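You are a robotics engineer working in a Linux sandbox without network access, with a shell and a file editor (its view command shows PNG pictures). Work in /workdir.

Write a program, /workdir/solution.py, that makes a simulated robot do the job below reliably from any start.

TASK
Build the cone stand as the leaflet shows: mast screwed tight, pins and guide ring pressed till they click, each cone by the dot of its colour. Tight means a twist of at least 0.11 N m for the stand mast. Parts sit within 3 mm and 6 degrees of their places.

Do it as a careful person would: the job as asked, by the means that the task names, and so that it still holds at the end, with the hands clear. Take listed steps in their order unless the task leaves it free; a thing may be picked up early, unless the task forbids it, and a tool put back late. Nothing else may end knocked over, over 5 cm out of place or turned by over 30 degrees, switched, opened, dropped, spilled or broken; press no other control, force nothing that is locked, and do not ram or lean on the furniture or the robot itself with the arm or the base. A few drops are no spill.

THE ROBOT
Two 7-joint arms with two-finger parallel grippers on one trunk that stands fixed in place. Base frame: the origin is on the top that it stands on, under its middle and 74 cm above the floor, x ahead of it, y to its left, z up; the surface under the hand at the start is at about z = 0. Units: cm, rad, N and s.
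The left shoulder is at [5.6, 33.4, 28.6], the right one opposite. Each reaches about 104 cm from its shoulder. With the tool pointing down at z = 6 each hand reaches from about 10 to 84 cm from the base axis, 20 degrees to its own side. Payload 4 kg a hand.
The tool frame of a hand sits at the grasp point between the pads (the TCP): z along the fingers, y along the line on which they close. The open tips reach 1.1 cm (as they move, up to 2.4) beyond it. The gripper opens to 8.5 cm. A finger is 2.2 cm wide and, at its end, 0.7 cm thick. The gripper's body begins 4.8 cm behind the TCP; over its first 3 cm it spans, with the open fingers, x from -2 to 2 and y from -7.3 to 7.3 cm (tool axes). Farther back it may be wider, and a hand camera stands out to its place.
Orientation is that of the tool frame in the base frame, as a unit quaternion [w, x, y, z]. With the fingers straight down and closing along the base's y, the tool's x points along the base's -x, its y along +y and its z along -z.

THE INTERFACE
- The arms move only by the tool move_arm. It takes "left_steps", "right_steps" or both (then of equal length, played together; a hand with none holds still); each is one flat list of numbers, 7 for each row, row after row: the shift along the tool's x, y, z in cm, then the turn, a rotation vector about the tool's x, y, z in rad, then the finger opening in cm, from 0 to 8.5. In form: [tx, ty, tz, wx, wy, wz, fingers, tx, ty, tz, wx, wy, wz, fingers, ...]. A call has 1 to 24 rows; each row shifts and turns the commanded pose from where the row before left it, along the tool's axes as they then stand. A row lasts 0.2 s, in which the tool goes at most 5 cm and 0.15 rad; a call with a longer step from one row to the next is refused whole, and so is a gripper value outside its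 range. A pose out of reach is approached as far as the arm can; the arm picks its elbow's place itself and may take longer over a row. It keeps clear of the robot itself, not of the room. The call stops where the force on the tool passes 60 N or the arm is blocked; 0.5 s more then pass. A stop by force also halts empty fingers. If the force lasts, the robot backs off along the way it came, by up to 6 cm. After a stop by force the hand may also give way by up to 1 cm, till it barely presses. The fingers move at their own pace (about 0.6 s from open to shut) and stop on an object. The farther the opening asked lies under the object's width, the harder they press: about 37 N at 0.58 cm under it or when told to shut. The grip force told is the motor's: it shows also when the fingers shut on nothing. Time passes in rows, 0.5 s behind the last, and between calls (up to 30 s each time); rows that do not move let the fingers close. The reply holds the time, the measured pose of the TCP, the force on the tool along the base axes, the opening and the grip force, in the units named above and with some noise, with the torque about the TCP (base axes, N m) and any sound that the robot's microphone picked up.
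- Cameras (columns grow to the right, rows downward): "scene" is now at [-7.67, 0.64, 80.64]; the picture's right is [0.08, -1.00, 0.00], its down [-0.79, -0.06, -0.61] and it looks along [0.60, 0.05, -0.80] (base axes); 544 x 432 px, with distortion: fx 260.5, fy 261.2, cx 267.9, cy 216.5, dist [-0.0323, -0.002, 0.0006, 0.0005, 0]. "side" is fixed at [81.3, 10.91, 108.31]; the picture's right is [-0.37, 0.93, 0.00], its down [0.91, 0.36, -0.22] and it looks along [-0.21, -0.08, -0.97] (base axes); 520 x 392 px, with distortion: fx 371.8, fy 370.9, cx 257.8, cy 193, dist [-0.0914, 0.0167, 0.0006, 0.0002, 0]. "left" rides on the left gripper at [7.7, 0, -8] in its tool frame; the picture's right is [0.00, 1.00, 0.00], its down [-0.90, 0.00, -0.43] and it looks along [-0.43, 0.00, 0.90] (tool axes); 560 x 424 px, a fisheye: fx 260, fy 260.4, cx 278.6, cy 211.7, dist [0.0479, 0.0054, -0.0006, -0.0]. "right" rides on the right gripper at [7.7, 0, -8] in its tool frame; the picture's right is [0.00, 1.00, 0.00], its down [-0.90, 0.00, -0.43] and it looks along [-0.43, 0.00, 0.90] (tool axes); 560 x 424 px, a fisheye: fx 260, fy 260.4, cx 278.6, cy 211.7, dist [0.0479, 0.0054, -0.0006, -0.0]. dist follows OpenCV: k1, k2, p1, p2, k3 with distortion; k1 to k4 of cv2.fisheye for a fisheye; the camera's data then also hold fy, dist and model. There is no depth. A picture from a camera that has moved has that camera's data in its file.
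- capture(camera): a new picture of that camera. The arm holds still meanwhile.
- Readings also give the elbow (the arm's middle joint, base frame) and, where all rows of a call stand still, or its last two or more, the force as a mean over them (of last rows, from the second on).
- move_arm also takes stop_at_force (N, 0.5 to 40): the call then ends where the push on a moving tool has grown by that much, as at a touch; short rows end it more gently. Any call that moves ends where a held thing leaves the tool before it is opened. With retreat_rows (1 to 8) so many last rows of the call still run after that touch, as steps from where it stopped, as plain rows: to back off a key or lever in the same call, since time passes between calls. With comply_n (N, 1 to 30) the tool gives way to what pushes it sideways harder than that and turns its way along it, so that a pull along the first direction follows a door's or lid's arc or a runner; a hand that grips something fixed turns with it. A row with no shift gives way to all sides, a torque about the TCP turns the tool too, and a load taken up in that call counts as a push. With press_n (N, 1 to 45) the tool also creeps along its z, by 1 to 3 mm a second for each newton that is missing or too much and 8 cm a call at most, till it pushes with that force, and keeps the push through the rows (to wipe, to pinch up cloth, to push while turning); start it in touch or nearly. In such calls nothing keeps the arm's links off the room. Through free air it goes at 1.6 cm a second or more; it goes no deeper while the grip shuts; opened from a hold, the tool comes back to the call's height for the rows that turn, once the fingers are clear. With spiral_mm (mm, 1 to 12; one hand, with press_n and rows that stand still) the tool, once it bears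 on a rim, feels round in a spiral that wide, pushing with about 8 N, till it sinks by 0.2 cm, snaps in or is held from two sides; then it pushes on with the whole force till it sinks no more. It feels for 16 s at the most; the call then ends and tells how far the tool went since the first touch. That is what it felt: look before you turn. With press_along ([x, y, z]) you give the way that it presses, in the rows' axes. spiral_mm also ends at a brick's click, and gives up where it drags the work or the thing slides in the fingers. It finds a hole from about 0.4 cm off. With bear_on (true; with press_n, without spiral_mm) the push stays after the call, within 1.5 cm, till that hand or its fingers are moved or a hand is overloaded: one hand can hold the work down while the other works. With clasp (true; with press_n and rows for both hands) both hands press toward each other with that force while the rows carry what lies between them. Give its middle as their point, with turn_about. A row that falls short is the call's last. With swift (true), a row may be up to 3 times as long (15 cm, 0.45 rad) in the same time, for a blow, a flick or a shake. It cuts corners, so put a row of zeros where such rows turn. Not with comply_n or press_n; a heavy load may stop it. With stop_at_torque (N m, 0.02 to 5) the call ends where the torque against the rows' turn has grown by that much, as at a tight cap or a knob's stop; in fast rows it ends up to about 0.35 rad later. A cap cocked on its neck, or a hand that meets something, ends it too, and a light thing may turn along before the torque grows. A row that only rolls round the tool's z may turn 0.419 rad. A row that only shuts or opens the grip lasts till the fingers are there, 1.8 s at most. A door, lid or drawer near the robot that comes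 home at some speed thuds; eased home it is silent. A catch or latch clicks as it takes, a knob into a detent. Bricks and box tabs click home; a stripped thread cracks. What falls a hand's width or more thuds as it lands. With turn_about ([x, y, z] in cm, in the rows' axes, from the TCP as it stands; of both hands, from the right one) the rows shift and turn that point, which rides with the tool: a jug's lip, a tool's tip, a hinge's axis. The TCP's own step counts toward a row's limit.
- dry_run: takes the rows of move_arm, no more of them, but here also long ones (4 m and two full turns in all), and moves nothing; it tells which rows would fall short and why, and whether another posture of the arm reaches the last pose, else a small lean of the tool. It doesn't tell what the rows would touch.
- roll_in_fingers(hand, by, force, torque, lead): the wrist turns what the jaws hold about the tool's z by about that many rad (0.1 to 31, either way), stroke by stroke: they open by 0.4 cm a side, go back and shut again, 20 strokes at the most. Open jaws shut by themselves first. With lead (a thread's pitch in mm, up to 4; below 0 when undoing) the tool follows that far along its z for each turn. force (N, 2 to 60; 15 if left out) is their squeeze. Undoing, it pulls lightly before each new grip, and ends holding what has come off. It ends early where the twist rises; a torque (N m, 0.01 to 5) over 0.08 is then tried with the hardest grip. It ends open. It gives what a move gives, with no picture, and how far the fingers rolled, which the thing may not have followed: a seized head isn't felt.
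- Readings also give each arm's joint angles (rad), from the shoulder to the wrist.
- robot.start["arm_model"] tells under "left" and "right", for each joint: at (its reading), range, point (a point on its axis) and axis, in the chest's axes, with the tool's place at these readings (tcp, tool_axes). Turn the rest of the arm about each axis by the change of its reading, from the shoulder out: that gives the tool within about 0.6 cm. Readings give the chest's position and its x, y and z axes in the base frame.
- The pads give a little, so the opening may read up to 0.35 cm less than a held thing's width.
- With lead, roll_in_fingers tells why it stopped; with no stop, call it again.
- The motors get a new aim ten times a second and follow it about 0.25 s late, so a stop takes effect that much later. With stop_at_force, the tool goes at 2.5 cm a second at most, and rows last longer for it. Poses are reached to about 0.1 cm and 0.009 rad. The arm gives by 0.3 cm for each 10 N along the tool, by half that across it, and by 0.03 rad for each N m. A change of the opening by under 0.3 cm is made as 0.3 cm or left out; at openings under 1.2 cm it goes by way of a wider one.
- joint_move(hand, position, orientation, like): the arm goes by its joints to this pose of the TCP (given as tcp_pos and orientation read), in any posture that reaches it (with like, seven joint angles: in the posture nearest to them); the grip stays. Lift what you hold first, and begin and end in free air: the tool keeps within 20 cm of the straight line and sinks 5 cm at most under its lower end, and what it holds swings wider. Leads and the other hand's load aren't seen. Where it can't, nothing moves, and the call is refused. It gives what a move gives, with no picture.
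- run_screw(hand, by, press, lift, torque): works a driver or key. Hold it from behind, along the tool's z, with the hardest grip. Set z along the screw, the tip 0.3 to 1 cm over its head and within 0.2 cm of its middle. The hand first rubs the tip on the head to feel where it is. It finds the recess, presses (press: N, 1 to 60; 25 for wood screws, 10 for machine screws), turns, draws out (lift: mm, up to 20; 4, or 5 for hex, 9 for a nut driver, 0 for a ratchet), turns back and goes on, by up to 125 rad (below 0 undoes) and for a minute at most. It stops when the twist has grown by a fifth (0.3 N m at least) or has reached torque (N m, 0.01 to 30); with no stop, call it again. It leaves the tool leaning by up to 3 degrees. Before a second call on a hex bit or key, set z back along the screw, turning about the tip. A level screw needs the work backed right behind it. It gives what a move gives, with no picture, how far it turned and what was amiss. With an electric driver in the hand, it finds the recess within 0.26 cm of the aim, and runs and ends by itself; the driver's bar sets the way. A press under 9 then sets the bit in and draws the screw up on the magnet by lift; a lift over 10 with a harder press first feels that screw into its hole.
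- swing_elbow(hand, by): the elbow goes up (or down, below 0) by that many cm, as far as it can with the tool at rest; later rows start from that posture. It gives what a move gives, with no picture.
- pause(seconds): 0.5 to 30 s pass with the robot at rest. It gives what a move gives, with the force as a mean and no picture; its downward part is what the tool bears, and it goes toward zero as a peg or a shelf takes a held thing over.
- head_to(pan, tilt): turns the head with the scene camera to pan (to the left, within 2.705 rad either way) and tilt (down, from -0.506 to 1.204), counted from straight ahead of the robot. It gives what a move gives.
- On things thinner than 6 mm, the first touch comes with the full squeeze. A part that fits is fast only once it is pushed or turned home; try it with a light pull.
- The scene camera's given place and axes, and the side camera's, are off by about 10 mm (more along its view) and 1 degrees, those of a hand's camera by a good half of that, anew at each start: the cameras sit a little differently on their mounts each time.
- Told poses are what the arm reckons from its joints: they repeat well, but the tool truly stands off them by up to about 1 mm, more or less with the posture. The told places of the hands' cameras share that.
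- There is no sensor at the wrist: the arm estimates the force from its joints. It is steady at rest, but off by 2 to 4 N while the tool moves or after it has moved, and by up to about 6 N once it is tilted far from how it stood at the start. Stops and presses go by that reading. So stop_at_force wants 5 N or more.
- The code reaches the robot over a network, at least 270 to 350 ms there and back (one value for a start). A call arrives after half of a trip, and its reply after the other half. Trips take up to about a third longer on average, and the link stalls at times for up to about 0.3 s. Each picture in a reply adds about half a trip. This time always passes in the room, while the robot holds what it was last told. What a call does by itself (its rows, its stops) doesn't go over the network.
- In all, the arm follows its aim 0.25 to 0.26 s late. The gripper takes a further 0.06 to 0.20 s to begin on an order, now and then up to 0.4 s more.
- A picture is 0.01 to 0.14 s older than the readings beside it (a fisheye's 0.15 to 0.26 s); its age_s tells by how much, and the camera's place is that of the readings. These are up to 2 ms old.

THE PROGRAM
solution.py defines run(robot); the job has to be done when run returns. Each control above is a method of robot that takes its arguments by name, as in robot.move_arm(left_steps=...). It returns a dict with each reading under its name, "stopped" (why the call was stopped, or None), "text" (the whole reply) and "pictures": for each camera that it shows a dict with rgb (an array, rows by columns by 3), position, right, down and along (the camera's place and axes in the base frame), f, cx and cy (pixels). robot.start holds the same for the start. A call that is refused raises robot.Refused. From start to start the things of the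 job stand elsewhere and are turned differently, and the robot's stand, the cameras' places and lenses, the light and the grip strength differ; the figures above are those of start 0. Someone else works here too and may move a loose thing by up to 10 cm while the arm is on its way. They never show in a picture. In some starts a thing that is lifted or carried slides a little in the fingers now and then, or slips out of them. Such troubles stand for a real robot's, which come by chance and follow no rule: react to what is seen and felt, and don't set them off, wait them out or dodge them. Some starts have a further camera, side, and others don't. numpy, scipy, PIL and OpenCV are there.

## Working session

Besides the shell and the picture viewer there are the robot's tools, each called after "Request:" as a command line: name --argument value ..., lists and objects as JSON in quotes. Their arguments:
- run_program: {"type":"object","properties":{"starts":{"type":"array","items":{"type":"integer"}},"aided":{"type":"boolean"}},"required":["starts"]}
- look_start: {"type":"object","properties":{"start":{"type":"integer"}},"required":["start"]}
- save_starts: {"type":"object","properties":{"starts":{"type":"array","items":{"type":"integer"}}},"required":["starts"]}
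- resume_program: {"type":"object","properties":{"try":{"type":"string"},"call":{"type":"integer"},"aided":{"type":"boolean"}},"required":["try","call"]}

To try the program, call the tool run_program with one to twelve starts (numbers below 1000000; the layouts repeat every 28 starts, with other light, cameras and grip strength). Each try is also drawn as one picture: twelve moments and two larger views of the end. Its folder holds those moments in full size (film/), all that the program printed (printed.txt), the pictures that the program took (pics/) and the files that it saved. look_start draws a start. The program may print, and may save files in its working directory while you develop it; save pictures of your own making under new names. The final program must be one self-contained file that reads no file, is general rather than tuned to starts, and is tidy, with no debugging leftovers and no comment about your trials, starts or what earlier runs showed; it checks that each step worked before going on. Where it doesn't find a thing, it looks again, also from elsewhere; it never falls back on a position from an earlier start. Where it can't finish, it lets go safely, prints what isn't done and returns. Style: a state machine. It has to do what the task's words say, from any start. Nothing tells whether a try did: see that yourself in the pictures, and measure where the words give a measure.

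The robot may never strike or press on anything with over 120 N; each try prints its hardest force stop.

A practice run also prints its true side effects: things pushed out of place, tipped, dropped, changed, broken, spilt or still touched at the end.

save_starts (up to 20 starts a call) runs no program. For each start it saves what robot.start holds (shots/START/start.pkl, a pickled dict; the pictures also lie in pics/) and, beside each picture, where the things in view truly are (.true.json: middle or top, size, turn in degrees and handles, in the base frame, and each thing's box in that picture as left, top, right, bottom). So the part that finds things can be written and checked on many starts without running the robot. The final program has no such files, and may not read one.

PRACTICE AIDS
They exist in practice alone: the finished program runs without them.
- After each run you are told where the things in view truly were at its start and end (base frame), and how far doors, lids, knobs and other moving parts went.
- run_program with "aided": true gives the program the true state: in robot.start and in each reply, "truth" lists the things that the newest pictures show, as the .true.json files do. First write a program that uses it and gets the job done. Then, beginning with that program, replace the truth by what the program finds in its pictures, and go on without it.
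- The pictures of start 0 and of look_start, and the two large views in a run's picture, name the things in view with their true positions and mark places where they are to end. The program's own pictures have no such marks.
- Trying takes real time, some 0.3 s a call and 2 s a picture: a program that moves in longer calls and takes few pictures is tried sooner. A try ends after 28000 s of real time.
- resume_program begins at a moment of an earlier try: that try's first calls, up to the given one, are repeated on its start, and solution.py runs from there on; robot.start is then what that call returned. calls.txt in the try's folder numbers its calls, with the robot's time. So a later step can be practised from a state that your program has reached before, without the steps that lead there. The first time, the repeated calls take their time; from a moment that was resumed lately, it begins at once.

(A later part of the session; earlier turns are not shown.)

```bash
cd /workdir && sed -n 68,84p src/b_vision.py; cat src/c_search.py src/d_planning.py
```

```text
    def read(image, pixels, method=cv2.INTER_LINEAR):
        """The image's values at any array of pixel positions; zero outside it."""
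        flat = pixels.reshape(-1, 2).astype(np.float32)
        padded = np.vstack([flat, np.zeros((1024 - len(flat) % 1024, 2), np.float32)])
        values = cv2.remap(image, padded.reshape(-1, 1024, 2), None, method).astype(np.float32)
        return values.reshape(-1, *image.shape[2:])[:len(flat)].reshape(
            pixels.shape[:-1] + image.shape[2:])

    def shows(self, pixels):
        return self.read(self.usable, pixels, cv2.INTER_NEAREST) > 0

    def look(self, name):
        """For each pixel, from 0 to 255, how much it looks like this material."""
        if not self.looks:
            self.looks = material_maps(self.rgb)
        return self.looks[name]



# ---------------------------------------------------------------------------- searching

def evidence(views, look, points):
    """How well each set of points (last but one axis) fits the material, over views with their masks."""
    total, count = 0.0, 0.3 * points.shape[-2]
    for view, mask in views:
        image = np.dstack([view.look(look) * mask, 255 * mask])
        weight = np.minimum(0.16 / view.pixel_size(points), 1) ** 2 / 255
        sums = (view.read(image, view.project(points)) * weight[..., None]).sum(-2)
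        total, count = total + sums[..., 0], count + sums[..., 1]
    return total / count


def attitudes(kind, astray):
    """The ways a part may rest, as groups of poses over the origin that share their height."""
    if kind is MAST:
        standing, lying = ([TRAY_FLOOR, 2.6], [kind.lying]) if astray else ([], [(CRADLE_AXIS, 0.0)])
    elif not astray:
        standing, lying = [PIN_IN_RACK if kind is PIN else TRAY_FLOOR], []
    elif kind is RING:
        standing, lying = [BASE_TOP], []
    else:
        standing, lying = [BASE_TOP], [(kind.lying[0] + level, kind.lying[1]) for level in (0.2, BASE_TOP)]
    spins = angles(72)[:18] if kind is RING else [0.0]
    return ([[Pose(height * Z, turn(spin * Z)) for spin in spins] for height in standing]
            + [[Pose(height * Z, turn(yaw * Z) @ turn((np.pi / 2 - rise) * Y))
                for yaw in angles(int(7 * kind.length))] for height, rise in lying])


def seeds(views, look, height, limit):
    """Places at this height that have the material's colour in most views, the clearest first."""
    points = [np.zeros((0, 3))]
    for view, mask in views:
        rows, columns = np.nonzero((view.look(look) * mask)[::2, ::2] > 127)
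        rays = view.rays(2.0 * np.c_[columns, rows])
        rays = rays[rays[:, 2] < -0.3]
        points.append(view.camera.p + rays * (height - view.camera.p[2]) / rays[:, 2:])
    points = np.unique(np.round(np.vstack(points) / 0.35), axis=0) * [0.35, 0.35, 0] + height * Z
    points = points[(points[:, 0] > 0) & (norm(points) < 100)]
    scores = evidence(views, look, points[:, None])
    order = np.argsort(-scores)[:limit]
    return points[order[scores[order] > 0.3]]


def guesses(views, kind, astray, known):
    """Rough poses of parts of this kind other than the known ones, the likeliest first."""
    solid, found = kind.solids[0], []
    bodies = [part.pose.apply(piece.skin) for part in known for piece in part.kind.solids]
    views = [(view, view.without(bodies)) for view in views]
    for group in attitudes(kind, astray):
        centres = seeds(views, solid.look, group[0].at(solid.middle)[2], 6000)
        for part in known:
            centres = centres[(cdist(centres, part.balls[:, :3]) - part.balls[:, 3]).min(1) > 0.3]
        if len(group) > 1:
            centres = centres[::1 + len(centres) * len(group) // 12000]
        turns = np.array([pose.R for pose in group])

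        def probe(look, points):
            offsets = (points - solid.middle * Z) @ turns.transpose(0, 2, 1)
            batches = np.array_split(centres, 1 + len(centres) * offsets.size // 300000)
            return np.vstack([evidence(views, look, batch[:, None, None] + offsets) for batch in batches])

        scores = probe(solid.look, solid.inside) - 0.6 * probe(solid.look, solid.around)
        if len(group) > 1:
            scores = scores * (0.15 + probe("edge", kind.rims))
        for i in np.flatnonzero(scores.max(1, initial=0) > 0.08):
            R = turns[scores[i].argmax()]
            found.append((scores[i].max(), centres[i], Pose(centres[i] - solid.middle * R[:, 2], R)))
    kept = []
    for _, centre, pose in sorted(found, key=lambda entry: -entry[0]):
        if all(norm(centre - other) > solid.r.max() + 0.8 for other in kept):
            kept.append(centre)
            yield pose


def fit_resting(views, part, others, slack):
    """Refits a loose part that may be off by about slack; also gives the share of matching outline."""
    kind, pose = part.kind, part.pose
    height = slack / 2 if len(views) > 1 else 0.03
    yaw = 0.1 if kind is RING else 1e-3 if part.upright else slack / kind.length
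    veers = [0] if part.upright else vec(0, -1, 1, -2, 2) * yaw
    pivot = pose.at(kind.solids[0].middle)
    spread = vec(slack, slack, height, 1e-3, 1e-3, yaw)
    plumb = pose.turned(swing(pose.axis, Z), pivot) if part.upright else pose
    part, share = max((fit_part(views, kind, plumb.turned(veer * Z, pivot), others, spread) for veer in veers),
                      key=lambda fit: fit[1])
    rivals = [fit_part(views, kind, pose, others, spread)] if norm(pose.axis - plumb.axis) > 0.01 else []
    if len(views) > 1 and 0.25 < share < 0.7:
        rivals.append(fit_part(views, kind, part.pose, others, spread + [0, 0, 0, 0.08, 0.08, 0]))
    return max([(part, share), *(fit for fit in rivals if fit[1] > share + 0.12)], key=lambda fit: fit[1])


def fit_held(views, part, tool, others):
    """Refits a part in the fingers. Gives the part, the matching share, and whether it has slid."""
    kind, pivot = part.kind, tool.at(0.5)
    spread = vec(0.15, 0.015, 0.2, 0.004, 0.02, 0.03 if kind is RING else 1e-3)
    swivels = vec(-2, -1, 0, 1, 2) * (0.02 if kind is PIN else 0.4 / norm(part.pose.p - pivot))
    firm = spread * (1 if len(views) > 1 else vec(0.1, 0.5, 0.3, 0.3, 0.1, 1))
    best = first = fit_part(views, kind, part.pose, others, firm, tool.R)
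    slides = [(along * part.pose.axis, 0 * Z) for along in (-1.2, -0.8, -0.4, 0.4)]
    slides += [(across * tool.R[:, 0], 0 * Z) for across in (-0.35, 0.35)]
    slides += [(0 * Z, angle * tool.R[:, 1]) for angle in swivels]
    if kind in TAPERED and len(views) > 1:
        slides += [(0 * Z, angle * tool.R[:, 0]) for angle in (-0.1, 0.1)]
        spread[[1, 3]] = 0.05, 0.03
    for gain in (0.1, 0.03, 0.03):
        starts = [best[0].pose.turned(rotvec, pivot).shifted(shift) for shift, rotvec in slides]
        rival = max((fit_part(views, kind, start, others, spread, tool.R) for start in starts),
                    key=lambda fit: fit[1])
        if rival[1] < best[1] + gain:
            break
        best = rival
    return *best, best is not first


def presence(views, part, others):
    """In how many views a part's place can be seen, and how well its colour fills that place."""
    seen, fill = np.array([filling(view, part, others) for view in views]).T
    seen = ramp(seen, 0.2, 0.8) * [view.pixel_size(part.centre) < 0.24 for view in views]
    return seen.sum(), fill @ seen / max(seen.sum(), 1e-9)


def facing_views(views, part, others, count=5):
    """The views that show a part best."""
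    worth = [filling(view, part, others)[0] / view.pixel_size(part.centre) for view in views]
    return [views[i] for i in np.argsort(worth)[::-1][:count] if worth[i] > 0.3 * max(worth)]


def confirmed(views, part, others):
    """How well the views bear a part out (zero if they don't), and the part at its refitted pose."""
    views = facing_views(views, part, others)
    if len(views) < 2 or presence(views, part, others)[1] < 0.2:
        return 0.0, part
    for _ in range(4):
        before = part.centre
        part, share = fit_resting(views, part, others, 0.5)
        if share < 0.4 or norm(part.centre - before) < 0.15:
            break
    seen, fill = presence(views, part, others)
    lowest = (part.balls[:, 2] - part.balls[:, 3]).min()
    plausible = seen > 1.3 and fill > 0.45 and share > 0.55 and -1.0 < lowest < 3.0
    return plausible * share * np.sqrt(fill), part


def find_parts(views, known, allowed):
    """Adds the parts of the kit that are missing from known, as far as the views show them."""
    parts = list(known)
    for astray, kind in itertools.product((False, True), (*CONES.values(), RING, MAST, PIN, HOLDER)):
        missing, trials = KIT[kind] - sum(part.kind is kind for part in parts), []
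        poses = (pose for pose in guesses(views, kind, astray, parts) if allowed(pose.p))
        for pose in itertools.islice(poses, missing and missing + 8):
            quality, part = confirmed(views, Part(kind, pose), parts)
            trials = distinct(trials + [(quality, part)], parts)[:missing]
            if len(trials) == missing and trials[-1][0] > 0.68:
                break
        parts += [part for _, part in trials]
    return parts


def distinct(trials, known):
    """The confirmed trials that get in the way of no known part and of no better trial, the best first."""
    kept = []
    for quality, part in sorted(trials, key=lambda trial: -trial[0]):
        if quality and not any(overlap(part, other) for other in known + [trial[1] for trial in kept]):
            kept.append((quality, part))
    return kept


def overlap(part, other):
    return (cdist(part.balls[:, :3], other.balls[:, :3])
            < 0.6 * (part.balls[:, 3:] + other.balls[:, 3]) - 0.2).any()


def find_leaflet(view, base):
    """The pose of the leaflet's stand, from its outline against the bare table, and its score."""
    sheet = vec(*[(x, -9.65 + 14.85 * t, 26.5 * t) for x in (-19.5, -10, 0, 10, 19.5) for t in (0.04, 0.5, 0.96)],
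                *[(x, y, 0) for x in (-19.5, 0, 19.5) for y in (0, 8.2)])
    beside = vec(*[(x, -9.65 + 14.85 * t, 26.5 * t) for x in (-23, 23) for t in (0, 0.5, 1)],
                 *[(x, y, 0) for x in (-23, 23) for y in (0, 9)],
                 *[(x, y, 0) for x in (-20, -10, 0, 10, 20) for y in (-11.5, 11.5)])

    def best(xs, ys, yaws):
        places = np.stack(np.meshgrid(xs, ys, 0), -1).reshape(-1, 1, 3)
        places = places[norm(places[:, 0] - base.p) > 20]
        results = []
        for yaw in yaws:
            R = turn(yaw * Z)
            inner, outer = view.project(places + sheet @ R.T), view.project(places + beside @ R.T)
            scores = ((view.shows(inner) - view.like("table", inner)).mean(1) ** 3
                      * view.like("table", outer).mean(1))
            results.append((scores.max(), *places[scores.argmax(), 0, :2], yaw))
        return max(results)

    _, x, y, yaw = best(np.arange(4, 70, 1.5), np.arange(-55, 55, 1.5), angles(60))
    steps = np.linspace(-1, 1, 9)
    score, *place = best(x + 2 * steps, y + 2 * steps, yaw + 0.1 * steps)
    return level_pose(place), score


# ---------------------------------------------------------------------------- room to move

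UPPER_ARM, FOREARM, WRIST = 42.1, 31.4, 30.95
SHOULDERS = {"left": vec(5.6, 33.4, 28.6), "right": vec(5.6, -33.4, 28.6)}
ROBOT_BALLS = vec(*[(5.6, side * 33.2, z, 6.5) for side in (-1, 1) for z in range(2, 30, 4)],
                  *[(0, 0, z, 5.0) for z in range(2, 60, 4)])
TRAVEL_GAP = 2.4


class Obstacles:
    """Groups of balls (x, y, z, radius) and convex blocks (their planes) to keep clear of."""

    def __init__(self, groups, blocks):
        self.groups, self.blocks = groups, blocks

    def gaps(self, balls):
        """For each set of balls, the narrowest gap between it and any obstacle, up to 5."""
        centres, radii = balls.reshape(-1, 4)[:, :3], balls[..., 3].ravel()
        nearest = radii + 5
        middles = np.array([group[:, :3].mean(0) for group in self.groups])
        for group, middle, away in zip(self.groups, middles, cdist(middles, centres)):
            near = away - (norm(group[:, :3] - middle) + group[:, 3]).max() < nearest
            distances = (cdist(group[:, :3], centres[near]) - group[:, 3:]).min(0)
            nearest[near] = np.minimum(nearest[near], distances)
        for planes in self.blocks:
            nearest = np.minimum(nearest, (planes[:, :3] @ centres.T + planes[:, 3:]).max(0))
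        return (nearest - radii).reshape(balls.shape[:-1]).min(-1)


def block(corners, padding=0.0):
    """Planes along the faces of a convex body, and more of them that round off its edges."""
    faces = np.unique(ConvexHull(corners).equations[:, :3].round(4), axis=0)
    normals = np.vstack([faces, Z])
    sums = np.array([a + b + c for a, b, c in itertools.combinations_with_replacement(normals, 3)])
    normals = unit(sums[norm(sums) > 0.3])
    return np.c_[normals, -(corners @ normals.T).max(0) - padding]


def below(height):
    return vec((0, 0, 1, -height))


def rotations(q):
    """Tool rotations of coordinates (x, y, z, lean about x, lean about y, yaw)."""
    return turn(q[:, 3:] * [1, 1, 0]) @ turn(q[:, 5:] * Z) @ DOWN


def poses_of(q):
    return [Pose(p, R) for p, R in zip(q[:, :3], rotations(q))]


def between(start, end, step, turn_step):
    """Evenly spaced coordinates after start, up to end."""
    change = end - start
    count = int(max(norm(change[:3]) / step, (norm(change[3:5]) + abs(change[5])) / turn_step)) + 1
    return start + np.linspace(0, 1, count + 1)[1:, None] * change


class Arm:
    """Where an arm can go. Yaw is unwrapped so that the wrist never passes its stop."""

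    def __init__(self, name):
        self.shoulder = SHOULDERS[name]
        self.side = np.sign(self.shoulder[1])

    def facing(self, p, axis):
        """The yaw at which the wrist is untwisted, with the camera away from the shoulder."""
        return bearing(p - WRIST * axis - self.shoulder) + np.pi

    def coordinates(self, poses, twist=0.0):
        p, R = np.array([pose.p for pose in poses]), np.array([pose.R for pose in poses])
        lean = swing(-Z, R[:, :, 2])
        yaw = bearing((turn(-lean) @ R @ DOWN)[:, :, 0])
        near = self.facing(p, R[:, :, 2]) + twist
        return np.c_[p, lean[:, :2], near + wrap(yaw - near)]

    def twist(self, q):
        return q[:, 5] - self.facing(q[:, :3], rotations(q)[:, :, 2])

    def elbow(self, wrist, swivel):
        span = np.clip(norm(wrist - self.shoulder), 15, UPPER_ARM + FOREARM - 0.5)[:, None]
        along = unit(wrist - self.shoulder)
        out = self.side * unit(np.cross(Z, along))
        up = self.side * np.cross(along, out)
        foot = (span ** 2 + UPPER_ARM ** 2 - FOREARM ** 2) / (2 * span)
        return (self.shoulder + foot * along
                + np.sqrt(UPPER_ARM ** 2 - foot ** 2) * (np.cos(swivel) * up + np.sin(swivel) * out))

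    def strain(self, q):
        """0 in a comfortable posture, 1 at the limit of reach or of a joint, or with the upper arm plumb."""
        axis = rotations(q)[:, :, 2]
        wrist = q[:, :3] - WRIST * axis
        span = norm(wrist - self.shoulder)
        bend = np.arccos(np.sum(unit(wrist - self.elbow(wrist, 0.4)) * axis, -1).clip(-1, 1))
        twist = abs(q[:, 5] - self.facing(q[:, :3], axis))
        azimuth = bearing(wrist - self.shoulder)
        forward = np.sum((self.elbow(wrist, 0.0) - self.shoulder) * heading(azimuth), -1) / UPPER_ARM
        return np.max([(span - 65) / 7.0, (36 - span) / 9, (bend - 1.7) / 0.3, (twist - 1.8) / 0.8,
                       (abs(azimuth) - 1.5) / 0.7, (0.3 - forward) / 0.24, 0 * span], 0)

    def balls(self, q, tool_balls, elbow=None):
        """Balls that fill the hand and the arm's links in each of these postures."""
        R = rotations(q)
        wrist = q[:, :3] - WRIST * R[:, :, 2]
        centres, radii = [q[:, None, :3] + tool_balls[:, :3] @ R.transpose(0, 2, 1)], [tool_balls[:, 3]]
        share = np.linspace(0, 0.75, 4)[:, None]
        for joint in [self.elbow(wrist, s) for s in (0.0, 0.8)] if elbow is None else [elbow[None]]:
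            for end in (wrist, self.shoulder):
                centres.append(joint[:, None] + 0.8 * share * (end - joint)[:, None])
                radii.append(np.full(4, 5.0))
        centres = np.concatenate(centres, 1)
        return np.concatenate([centres, np.concatenate(radii)[:, None] + 0 * centres[..., :1]], -1)

    def stance(self, poses, sweep, tool_balls, obstacles):
        """Costs of working at each pose and along sweep from it; infinite where that can't be done."""
        q = self.coordinates(poses)
        shares = np.linspace(0, 1, int(norm(sweep) / 2.5) + 2)
        samples = q[:, None] + shares[:, None] * np.r_[sweep, 0, 0, 0]
        strain = self.strain(samples.reshape(-1, 6)).reshape(len(q), -1).max(1)
        costs = np.full(len(q), np.inf)
        headroom = np.where(tool_balls[:, 3] < 1, 0.0, np.clip(-0.3 * tool_balls[:, 2], 1.2, 7))
        for i in np.flatnonzero(strain < 1):
            balls = self.balls(samples[i], tool_balls)
            tool = balls[:, :len(tool_balls)]
            fingers = balls[0, :, 3] < 1
            gaps = vec(obstacles.gaps(balls[:, fingers]).min(), obstacles.gaps(balls[:, ~fingers]).min())
            if gaps.min() > 0.25 and np.all(tool[..., 2] - tool[..., 3] >= headroom):
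                crowding = 6 * ramp(gaps, vec(1.2, 2.0), 0.25) ** 2 + ramp(gaps, 5, 2) / 3
                costs[i] = 3 * strain[i] ** 2 + crowding @ [0.6, 1]
        return costs


class Router:
    """Finds clear ways between two postures by growing a tree from each of them."""

    SCALE = vec(1, 1, 1, 16, 16, 6)

    def __init__(self, arm, start, goal, tool_balls, obstacles):
        self.arm, self.tool_balls, self.obstacles = arm, tool_balls, obstacles
        self.ends = np.array([start, goal])
        gaps = obstacles.gaps(arm.balls(self.ends, tool_balls))
        self.end_gaps, self.end_strains = np.minimum(gaps, 0.7 * gaps) - 0.1, arm.strain(self.ends)
        self.random = np.random.default_rng(0)

    def clear(self, q):
        """Near an end, as little room will do as there is at that end."""
        level = self.SCALE * [1, 1, 0.1, 1, 1, 1]
        away = cdist(q * level, self.ends * level)
        free = self.arm.strain(q) <= np.maximum((self.end_strains + 0.15 - 0.004 * away).max(1), 1)
        need = np.minimum((self.end_gaps + 0.1 * away).min(1), TRAVEL_GAP)
        if free.any():
            free[free] = self.obstacles.gaps(self.arm.balls(q[free], self.tool_balls)) >= need[free]
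        return free

    def joined(self, a, b):
        return self.clear(between(a, b, 1.2, 0.1)).all()

    def length(self, path):
        return norm(np.diff(path, axis=0) * self.SCALE).sum() + 3 * len(path)

    def grow(self, tree, target):
        """Extends the nearest branch toward the target; returns it and whether it got there."""
        branch = tree[norm((np.array([branch[-1] for branch in tree]) - target) * self.SCALE).argmin()]
        q = between(branch[-1], target, 1.2, 0.1)
        count = np.r_[self.clear(q), False].argmin()
        if count == len(q) or count > 2:
            branch = branch + [q[-1] if count == len(q) else q[count - 2]]
            tree.append(branch)
        return branch, count == len(q)

    def connect(self):
        trees = [[[end]] for end in self.ends]
        for i in range(600):
            near, far = trees[i % 2], trees[1 - i % 2]
            origin = near[self.random.integers(len(near))][-1]
            turning = self.random.random() ** 2
            scatter = self.random.normal(size=6) * [12, 12, 6, 0.3 * turning, 0.3 * turning, 1.2 * turning]
            lift = vec(0, 0, self.random.uniform(0, 14), 0, 0, 0)
            branch, _ = self.grow(near, origin + lift + scatter * (i % 6 > 1))
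            other, met = self.grow(far, branch[-1])
            if met:
                return (branch + other[-2::-1])[::1 - 2 * (i % 2)]
        return None

    def shortened(self, path):
        for _ in range(25 * (len(path) - 2)):
            i, j = np.sort(self.random.integers(len(path) - 1, size=2))
            s, t = np.clip(self.random.uniform([-0.6, 0], [1, 1.6]), 0, 1)
            a, b = path[i] + s * (path[i + 1] - path[i]), path[j] + t * (path[j + 1] - path[j])
            trial = path[:i + 1] + [a] * bool(s > 0) + [b] * bool(t < 1) + path[j + 1:]
            if i < j and self.length(trial) < self.length(path) - 0.3 and self.joined(a, b):
                path = trial
        return path

    def routes(self):
        """Lists of postures from start to goal, short ones first."""
        if self.joined(*self.ends):
            yield list(self.ends)
        for _ in range(2):
            paths = itertools.takewhile(bool, (self.connect() for _ in range(3)))
            yield from sorted(map(self.shortened, paths), key=self.length)


# ---------------------------------------------------------------------------- grasps

def grasp_pose(kind, height, lean):
    """The tool in a part's frame, with the pads' middle at this height and leaning about their axis."""
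    R = turn(lean * Y) @ DOWN
    return Pose(height * Z - (tip_reach(kind.grip_width) - PAD_LENGTH / 2) * R[:, 2], R)


def spun(pose, spins):
    return [pose @ Pose(R=turn(spin * Z)) for spin in spins]


def seat_spins(kind):
    """The turns about its axis that leave an upright part looking the same."""
    return angles(4 if kind is RING else 24)


def grasps(part, height, lean):
    """Ways to take a part at this lean: the tool in the part's frame, and the tool's poses for it."""
    kind = part.kind
    grasp = grasp_pose(kind, height, lean)
    if part.upright:
        yield grasp, [pose @ grasp for pose in spun(part.pose, seat_spins(kind))]
        return
    level = Pose(part.pose.p, turn(bearing(part.pose.axis) * Z) @ turn(part.pose.tilt * Y))
    support = max(part.pose.at(height)[2] - kind.lying[0] - height * np.sin(kind.lying[1]), 0)
    for frame in spun(level, [0, -0.25, 0.25, np.pi, np.pi - 0.25, np.pi + 0.25]):
        tool = frame @ grasp
        if tool.axis[2] > -0.45:
            continue
        corners = vec(*[(x, side * (opening / 2 + 0.7), tip_reach(opening)) for x in (-1.1, 1.1)
                        for side in (-1, 1) for opening in (kind.grip_width, kind.opening)])
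        rise = max(min(support, TRAY_FLOOR) + 0.18 - tool.apply(corners)[:, 2].min(), 0)
        upward = Z - tool.R[2, 1] * tool.R[:, 1]
        tool = tool.shifted(rise * upward / upward[2])
        pad = frame.local(tool.apply(vec(*[(x, 0, tip_reach(kind.grip_width)) for x in (-1.1, 1.1)])))
        if (np.sign(lean) * pad[:, 0]).min() < -0.15:
            yield frame.inverse() @ tool, [tool]
```

```bash
cd /workdir && cat src/e_hand.py src/f_bench.py
```

```text
# ---------------------------------------------------------------------------- the hands

class Setback(Exception):
    """A step did not go as planned."""


class NoWay(Setback):
    """There is no clear way to a pose; nothing has moved."""


class Link:
    """The robot, its latest readings, and whether it has heard a part click home."""

    def __init__(self, robot):
        self.robot, self.readings = robot, robot.start
        self.clicked = False

    def call(self, control, **arguments):
        try:
            self.readings = getattr(self.robot, control)(**arguments)
        except self.robot.Refused as refusal:
            raise Setback(f"{control} was refused: {refusal}") from refusal
        self.clicked |= any(sound in str(self.readings.get("heard")) for sound in ("snap", "click"))
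        return self.readings

    def picture(self, camera):
        return self.robot.capture(camera=camera)["pictures"][camera]


class Hand(Arm):
    def __init__(self, link, name):
        super().__init__(name)
        self.link, self.name = link, name
        self.mount = CAMERA_MOUNT
        self.asked = min(self.opening, 8.5)
        self.load = None                    # the part in the fingers, posed in the tool frame
        self.route = None                   # the last one travelled
        self.parking = Pose((36, 62 * self.side, 33), turn((np.pi + 0.75 * self.side) * Z) @ DOWN)

    def reading(self, name):
        return self.link.readings[f"{self.name}_{name}"]

    @property
    def pose(self):
        R = Rotation.from_quat(np.roll(self.reading("orientation"), -1)).as_matrix()
        return Pose(self.reading("tcp_pos"), R)

    @property
    def opening(self):
        return self.reading("opening")

    @property
    def here(self):
        return self.coordinates([self.pose], -self.side * self.reading("joint angles")[6])[0]

    @property
    def carried(self):
        """The load, posed in the robot's frame."""
        return Part(self.load.kind, self.pose @ self.load.pose)

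    @property
    def holding(self):
        return self.asked == 0 and self.opening > 0.4

    @property
    def wound_up(self):
        """Whether the shoulder has turned over into the posture in which it soon meets its stop."""
        joints = self.reading("joint angles")
        return joints[1] < 0 or abs(joints[0]) > 2.2

    def tool_balls(self):
        if self.load:
            return np.vstack([gripper_balls(self.opening), self.load.balls])
        return np.unique(np.vstack([gripper_balls(self.opening), gripper_balls(self.asked)]), axis=0)

    def body(self):
        return self.balls(self.here[None], self.tool_balls(), np.array(self.reading("elbow")))[0]

    def look(self):
        """Takes a picture once the arm is at rest."""
        self.link.call("pause", seconds=0.5)
        picture = self.link.picture(self.name)
        tool = Pose(self.pose.p, told_camera(picture).R @ CAMERA_MOUNT.R.T)
        return View(picture, self, tool, self.opening)

    def steps(self, poses):
        """The rows that lead from where the tool is through these poses."""
        moves = [a.inverse() @ b for a, b in zip([self.pose] + poses, poses)]
        rows = [[*move.p, *Rotation.from_matrix(move.R).as_rotvec(), self.asked] for move in moves]
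        return {f"{self.name}_steps": np.ravel(rows).tolist()}

    def follow(self, poses, **options):
        """Moves through the poses. Returns whether a touch that was asked for ended the move."""
        for i in range(0, len(poses), 24):
            stopped = self.link.call("move_arm", **self.steps(poses[i:i + 24]), **options)["stopped"]
            if self.load and not self.holding:
                raise Setback(f"the {self.load.kind.name} has left the fingers")
            if stopped and not options:
                raise Setback(f"the {self.name} arm was stopped: {stopped}")
            if stopped:
                return True
        return False

    def glide(self, goal, step=2.0, **options):
        """Goes straight to a nearby pose."""
        start = self.here
        end = self.coordinates([goal], self.twist(start[None])[0])[0]
        return self.follow(poses_of(between(start, end, step, 0.1)), **options)

    def shift(self, shift, step=2.0, **options):
        shares = np.linspace(0, 1, int(norm(shift) / step) + 2)[1:]
        return self.follow([self.pose.shifted(share * shift) for share in shares], **options)

    def centre(self, point, goal):
        """Shifts the tool until this point of its frame is at the goal, as nearly as the arm can."""
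        for _ in range(3):
            miss = goal - self.pose.apply(point)
            coarse = abs(miss) > [0.056, 0.056, 0.1]
            if not coarse.any():
                break
            self.shift(miss * coarse)

    def in_reach(self, route):
        count = 24 // (len(route) - 1)
        q = np.vstack([np.linspace(a, b, count + 1)[1:] for a, b in zip(route, route[1:])])
        try:
            return "fall short" not in self.link.robot.dry_run(**self.steps(poses_of(q)))["text"]
        except self.link.robot.Refused:
            return False

    def travel(self, goal, obstacles):
        """Goes round the obstacles to a pose."""
        router = Router(self, self.here, self.coordinates([goal])[0], self.tool_balls(), obstacles)
        route = next(filter(self.in_reach, router.routes()), None)
        if route is None:
            raise NoWay(f"the {self.name} hand finds no clear way to {goal.p.round()}")
        self.drive(route)
        if norm(self.pose.p - goal.p) > 1.0 or norm(self.pose.R - goal.R).max() > 0.08:
            raise Setback(f"the {self.name} hand fell short of {goal.p.round()}")

    def drive(self, route):
        self.route = route
        legs = [between(a, b, 3.0 if self.load else 4.3, 0.13) for a, b in zip(route, route[1:])]
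        self.follow(poses_of(np.vstack([np.vstack([leg, leg[-1]]) for leg in legs])))

    def go_back(self):
        self.drive(self.route[::-1])

    def unwind(self):
        """Takes the plain posture at the parking place."""
        orientation = np.roll(Rotation.from_matrix(self.parking.R).as_quat(), 1)
        self.link.call("joint_move", hand=self.name, position=self.parking.p.tolist(),
                       orientation=orientation.tolist(), like=[-0.75 * self.side, 0.3, 0, 1.5, 0, 1.3, 0])

    def grip(self, opening):
        self.asked = opening
        self.follow([self.pose] * 2)

    def closes_on(self, width):
        self.grip(0)
        return abs(self.opening - width) < 0.45

    @property
    def pressing_way(self):
        """Where to aim for a plumb push: under load the arm stretches away from its shoulder."""
        return unit(-Z - 0.004 * (self.pose.p - self.shoulder) * [1, 1, 0])

    def press(self, force, rows=6, **options):
        """Pushes straight down on the spot, and keeps the push up."""
        along = self.pressing_way @ self.pose.R
        self.follow([self.pose] * rows, press_n=force, press_along=along.tolist(), **options)

    def ease(self):
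        """Takes a push back."""
        if self.reading("contact_force")[2] > 9:
            self.press(5)

    @staticmethod
    def viewpoints(aim, distance, leans, aside=0.0):
        """Tool poses at these leans from which the camera has aim this far ahead and to its right."""
        sight = CAMERA_MOUNT.p + distance * vec(-0.3, 0, 0.954) + aside * Y
        spins = turn(angles(16)[:, None] * Z) @ DOWN
        return [Pose(aim - R @ sight, R) for lean in leans for R in turn(lean) @ spins]


# ---------------------------------------------------------------------------- the bench

class Slot:
    """Where a part belongs on the base: the heights of its lower end as it enters and once it is home."""

    def __init__(self, step, kind, place, entry, seat):
        self.step, self.kind, self.place, self.entry, self.seat = step, kind, place * [1, 1, 0], entry, seat
        self.lean = 0 * Z                   # how far its mouth stands aside, as on a pin that leans

    def pose(self, base, height=None):
        return base @ Pose(self.place + (self.seat if height is None else height) * Z)

    def travel(self):
        """From the seat up to where the part hovers before it goes in."""
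        return (self.entry + 2.2 - self.seat) * Z

    def holds(self, part, base):
        """Whether a part is in this slot, or has entered it."""
        place = self.pose(base).local(part.pose.p)
        return (part.kind is self.kind and part.pose.tilt < 0.2 and norm(place[:2]) < 0.6
                and -1.5 < place[2] < self.entry - self.seat - 0.2)


def leaflet_slots(colours):
    return ([Slot(0, MAST, 0 * Z, 3.4, 2.3)]
            + [Slot(1, PIN, hole, BASE_TOP, 0.6) for hole in HOLES]
            + [Slot(2, HOLDER, hole, 9.4, 2.1) for hole in HOLES]
            + [Slot(3, CONES[colour], hole, 9.4, 2.4) for hole, colour in zip(HOLES, colours)]
            + [Slot(4, RING, 0 * Z, 23.5, 22.2)])


class Bench:
    """What is known of the things on the table, and the hands' ways between them."""

    def __init__(self, hands):
        self.hands = hands
        self.base = self.leaflet = None
        self.parts = []
        self.unseen = 27.0                  # height of the tallest thing whose place isn't known
        self.random = np.random.default_rng(0)

    def other(self, hand):
        return self.hands[self.hands[0] is hand]

    def loose(self):
        return [part for part in self.parts if part.slot is None]

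    def built(self):
        return [part for part in self.parts if part.slot]

    def others(self, part):
        return [other for other in self.parts if other is not part]

    def complete(self):
        return len(self.parts) + sum(bool(hand.load) for hand in self.hands) >= sum(KIT.values())

    def beside_leaflet(self, point):
        return np.any(abs(self.leaflet.local(point)[:2]) > [21, 9.65])

    def obstacles(self, hand, without=(), floor=-9.0, other_parked=False, base=True):
        other = self.other(hand)
        body = (other.balls(other.coordinates([other.parking]), gripper_balls(8.5))[0]
                if other_parked else other.body())
        balls = [ROBOT_BALLS, body] + [part.balls for part in self.parts if part not in without]
        blocks = [below(max(floor, self.unseen))]
        if self.leaflet:
            blocks.append(block(self.leaflet.apply(LEAFLET), 1.5))
        if self.base and base:
            plate = np.vstack([BASE_HALF * CORNERS + z * Z for z in (0, BASE_TOP)])
            blocks.append(block(self.base.apply(plate)))
        return Obstacles(balls, blocks)

    def close_by(self, hand):
        """Whether a hand is down among the things, or next to one."""
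        return hand.pose.p[2] < 12 or self.obstacles(hand).gaps(hand.body()) < 1.5

    def travel(self, hand, goal):
        hand.travel(goal, self.obstacles(hand, floor=2.0))

    def park(self, hand):
        if norm(hand.pose.p - hand.parking.p) > 2:
            self.travel(hand, hand.parking)
        if hand.wound_up and not hand.load:
            hand.unwind()

    def view_from(self, hand, poses, costs):
        """The hand's view from the cheapest of these poses that it can get to, or None."""
        for i in np.argsort(costs)[:min(2, np.isfinite(costs).sum())]:
            try:
                self.travel(hand, poses[i])
                return hand.look()
            except NoWay:
                continue
        return None

    def look_at(self, aim, distance, hand=None, twist=None, aside=0.0):
        """A hand camera's view of a point from above, or None if no hand can get there."""
        for hand in [hand] if hand else sorted(self.hands, key=lambda hand: norm(hand.shoulder - aim)):
            across = unit(np.cross(aim - hand.shoulder, Z))
            poses = hand.viewpoints(aim, distance, np.outer([0, 0.3, 0.6, -0.3, -0.6], across), aside)
            q = hand.coordinates(poses)
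            obstacles = self.obstacles(hand, floor=5.0, other_parked=True)
            costs = hand.stance(poses, 0 * Z, hand.tool_balls(), obstacles) + 2 * norm(q[:, 3:5])
            costs += 0.3 * abs(q[:, 5] - hand.here[5]) if twist is None else 3 * abs(hand.twist(q) - twist)
            if np.isfinite(costs.min()):
                if norm((self.other(hand).pose.p - aim)[:2]) < 42:
                    self.park(self.other(hand))
                return self.view_from(hand, poses, costs)
        return None

    def look_across(self, aim, first):
        """The other hand's slanting view of a point, as nearly across the first view as can be, or None."""
        hand = self.other(first.hand)
        across = heading(bearing(aim - hand.shoulder) - np.pi / 2 + vec(0, -0.6, 0.6, -1.2, 1.2))
        poses = hand.viewpoints(aim, 27, np.vstack([lean * across for lean in (0.6, 0.85, 1.05)]))
        obstacles = self.obstacles(hand, floor=2.0)
        sights = unit(np.array([pose.apply(CAMERA_MOUNT.p) for pose in poses]) - aim)
        lines = aim + sights[:, None] * np.arange(4.5, 24, 1.5)[:, None]
        gaps = obstacles.gaps(np.concatenate([lines, 0 * lines[..., :1]], -1))
        costs = hand.stance(poses, 0 * Z, hand.tool_balls(), obstacles) + 8 * ramp(gaps, 1.2, 0)
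        costs += 6 * np.maximum(sights @ unit(first.camera.p - aim), 0.3) ** 2
        costs += 4 * ramp(abs(sights[:, 2] - 0.42), 0.08, 0.3) + 0.5 * self.random.random(len(costs))
        view = self.view_from(hand, poses, costs)
        if view:
            view.mask_gripper(first.tool, first.opening)
            hand.go_back()
        return view

    def move_base(self, base):
        for part in self.built():
            part.pose = base @ self.base.inverse() @ part.pose
        self.base = base

    def base_in(self, view, covers=(), by_mast=False):
        """The base's pose as a view shows it, or None. The mast stands in for marks that are hidden."""
        parts = self.parts + list(covers)
        base, agree = fit_base(view, self.base, parts)
        mast = next((part for part in self.built() if part.kind is MAST), None)
        if mast and (by_mast or agree < 2):
            others = [part for part in parts if part is not mast]
            start = base @ self.base.inverse() @ mast.pose
            fitted, share = fit_part([view], MAST, start, others, [0.2, 0.2, 0.01, 1e-3, 1e-3, 1e-3])
            seen, fill = presence([view], fitted, others)
            if share > 0.5 and seen > 0.2 and fill > 0.5:
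                shift = (fitted.pose.p - start.p) * [1, 1, 0]
                return base.shifted(shift) if by_mast or norm(shift) > 0.25 else base
        return base if agree >= 2 else None

    def track_base(self, view, covers=(), by_mast=False):
        """Refits the base in a view; returns whether it was seen there."""
        base = self.base_in(view, covers, by_mast)
        if base:
            self.move_base(base)
        return bool(base)

    def spot_base(self, view):
        """Searches a view for the base; returns whether it was found."""
        base = refind_base(view, self.base)
        moved = [Part(part.kind, base @ self.base.inverse() @ part.pose) for part in self.built()]
        base, agree = fit_base(view, base, moved)
        if agree >= 3:
            self.move_base(base)
        return agree >= 3

    def pin_lean(self, views, slot, covers):
        """How far the top of the pin under a slot stands aside, as far as the views show it."""
        pin = next(part for part in in_line(self, slot.pose(self.base)) if part.kind is PIN)
        fitted, share = fit_part(views, PIN, pin.pose, self.others(pin) + covers, [0.2, 0.2, 0.05, 0.05, 0.05, 1e-3])
        return (fitted.pose.at(PIN.length) - pin.pose.at(PIN.length)) * [1, 1, 0] * (share > 0.5)

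    def update(self, views):
        """Drops the loose parts that are no longer in their places, and searches for what is missing."""
        for part in self.loose():
            others = self.others(part)
            seen, fill = presence(views, part, others)
            quality, again = confirmed(views, part, others) if seen > 1.5 else (0, part)
            if quality:
                part.pose = again.pose
            elif seen > 1.5 and fill < 0.6:
                self.parts = others
        self.parts = find_parts(views, self.parts, self.beside_leaflet)


# ---------------------------------------------------------------------------- plans

MAST_MIDDLE = 10.2


class Plan:
    """How a part is taken, and for the lying mast also how it is passed to the other hand."""

    def __init__(self, cost, part, hand, grasp, pick, passing=None):
        self.cost, self.part, self.hand, self.grasp, self.pick = cost, part, hand, grasp, pick
        self.passing = passing              # the tool poses of the giver and of the taker


def cheapest(costs, options):
    return (costs.min(), options[costs.argmin()]) if len(options) else (np.inf, None)


def approach_rise(part, grasp):
    """From the grasp up to where the fingertips are above the part."""
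    top = (part.balls[:, 2] + part.balls[:, 3]).max()
    return max(top + 3.4 - (part.pose @ grasp).p[2], 3.5) * Z if part.upright else 6.0 * Z


def finger_sweep(kind):
    return np.vstack([gripper_balls(kind.grip_width), gripper_balls(kind.opening)])


def in_line(bench, pose):
    """The parts that share a pose's upright axis: those that a part is set onto, or the part itself."""
    return [part for part in bench.parts if part.upright and norm((part.pose.p - pose.p)[:2]) < 0.7]


def placing(bench, hand, slot, grasp):
    """The cost and tool pose of seating a part that is held like this, with the best turn about its axis."""
    kind, seat = slot.kind, slot.pose(bench.base)
    poses = [pose @ grasp for pose in spun(seat, seat_spins(kind))]
    obstacles = bench.obstacles(hand, in_line(bench, seat), other_parked=True)
    costs = hand.stance(poses, slot.travel(), finger_sweep(kind), obstacles)
    if kind is MAST:
        costs += abs(hand.twist(hand.coordinates(poses)) - 1.8)
    return cheapest(costs, poses)


def pickings(bench, hand, part, height, lean):
    """Cost, grasp and tool pose of each way in which a hand can take a part at this lean."""
    obstacles = bench.obstacles(hand, [part] + in_line(bench, part.pose), other_parked=True)
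    for grasp, poses in grasps(part, height, lean):
        costs = hand.stance(poses, approach_rise(part, grasp), finger_sweep(part.kind), obstacles)
        if np.isfinite(costs.min()):
            yield costs.min(), grasp, poses[costs.argmin()]


def direct_plan(bench, slot, parts):
    """The easiest way to bring one of these parts to the slot in a single grasp."""
    best = None
    for lean in [0.0] if slot.kind is MAST else sorted(np.arange(-1.25, 1.3, 0.125), key=abs):
        if best and best.cost < 4 * abs(lean):
            break
        for hand, part in itertools.product(bench.hands, parts):
            for cost, grasp, pick in pickings(bench, hand, part, part.kind.grip_height, lean):
                cost += 4 * abs(lean)
                if not best or cost < best.cost:
                    cost += placing(bench, hand, slot, grasp)[0]
                if cost < (best.cost if best else np.inf):
                    best = Plan(cost, part, hand, grasp, pick)
    return best


def passing_poses(bench, giver, grasp):
    """The cost and both tools' poses for passing the mast on, its head leaning toward the taker."""
    taker, best = bench.other(giver), (np.inf, None)
    second, fingers = grasp_pose(MAST, MAST.grip_height, 0.0), gripper_balls(MAST.opening)
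    for x, y, z, veer in itertools.product((52, 44, 58), (6, -4, 14), (19, 25), (0, -0.5, 0.5)):
        slant = turn((veer + taker.side * np.pi / 2) * Z) @ turn(np.pi / 4 * Y)
        frame = Pose(vec(x, y * giver.side, z) - grasp.p[2] * slant[:, 2], slant)
        gives = [pose @ grasp for pose in spun(frame, [0, np.pi])]
        give = min(gives, key=lambda pose: pose.axis[2])
        obstacles = bench.obstacles(giver, floor=6.0, other_parked=True)
        cost = giver.stance([give], -7 * give.axis, fingers, obstacles)[0]
        if cost < best[0]:
            obstacles = bench.obstacles(taker, floor=6.0, other_parked=True)
            obstacles.groups.append(giver.balls(giver.coordinates([give]), fingers)[0])
            takes = [pose @ second for pose in spun(frame, angles(12))]
            costs = taker.stance(takes, 5 * frame.axis, fingers, obstacles)
            extra, take = cheapest(costs + 0.3 * abs(taker.twist(taker.coordinates(takes)) - 1), takes)
            if cost + extra < best[0]:
                best = (cost + extra, (give, take))
        if best[0] < 1.2:
            break
    return best


def passing_plan(bench, slot, part):
    """One hand takes the lying mast by its middle, the other takes it over by its head."""
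    second = grasp_pose(MAST, MAST.grip_height, 0.0)
    options = [(cost + 3 * abs(lean - np.pi / 2), giver, grasp, pick)
               for giver in bench.hands if np.isfinite(placing(bench, bench.other(giver), slot, second)[0])
               for lean in np.pi / 2 + vec(0, -0.2, 0.2, -0.4, 0.4, 0.6)
               for cost, grasp, pick in pickings(bench, giver, part, MAST_MIDDLE, lean)]
    for cost, giver, grasp, pick in sorted(options, key=lambda option: option[0]):
        extra, passing = passing_poses(bench, giver, grasp)
        if passing:
            return Plan(cost + extra, part, giver, grasp, pick, passing)
    return None


def steadying_pose(bench, hand):
    """A pose with the shut fingertips just over the base near an edge, clear of the screwing hand."""
    poses = []
    for angle, veer, roll in itertools.product(angles(4), (0, -0.6, 0.6), (-np.pi / 2, np.pi / 2, 0)):
        R = bench.base.R @ turn((angle + veer) * Z) @ turn(0.55 * Y) @ turn(roll * Z) @ DOWN
        tip = bench.base.apply(7.3 * heading(angle) + BASE_TOP * Z)
        poses.append(Pose(tip + 0.6 * Z - tip_reach(0) * R[:, 2], R))
    obstacles = bench.obstacles(hand, base=False)
    obstacles.groups.append(vec(*[(*(bench.base.p + z * Z), 10.0) for z in (27, 32, 37)]))
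    cost, pose = cheapest(hand.stance(poses, 4 * Z, gripper_balls(0), obstacles), poses)
    return pose if np.isfinite(cost) else None
```

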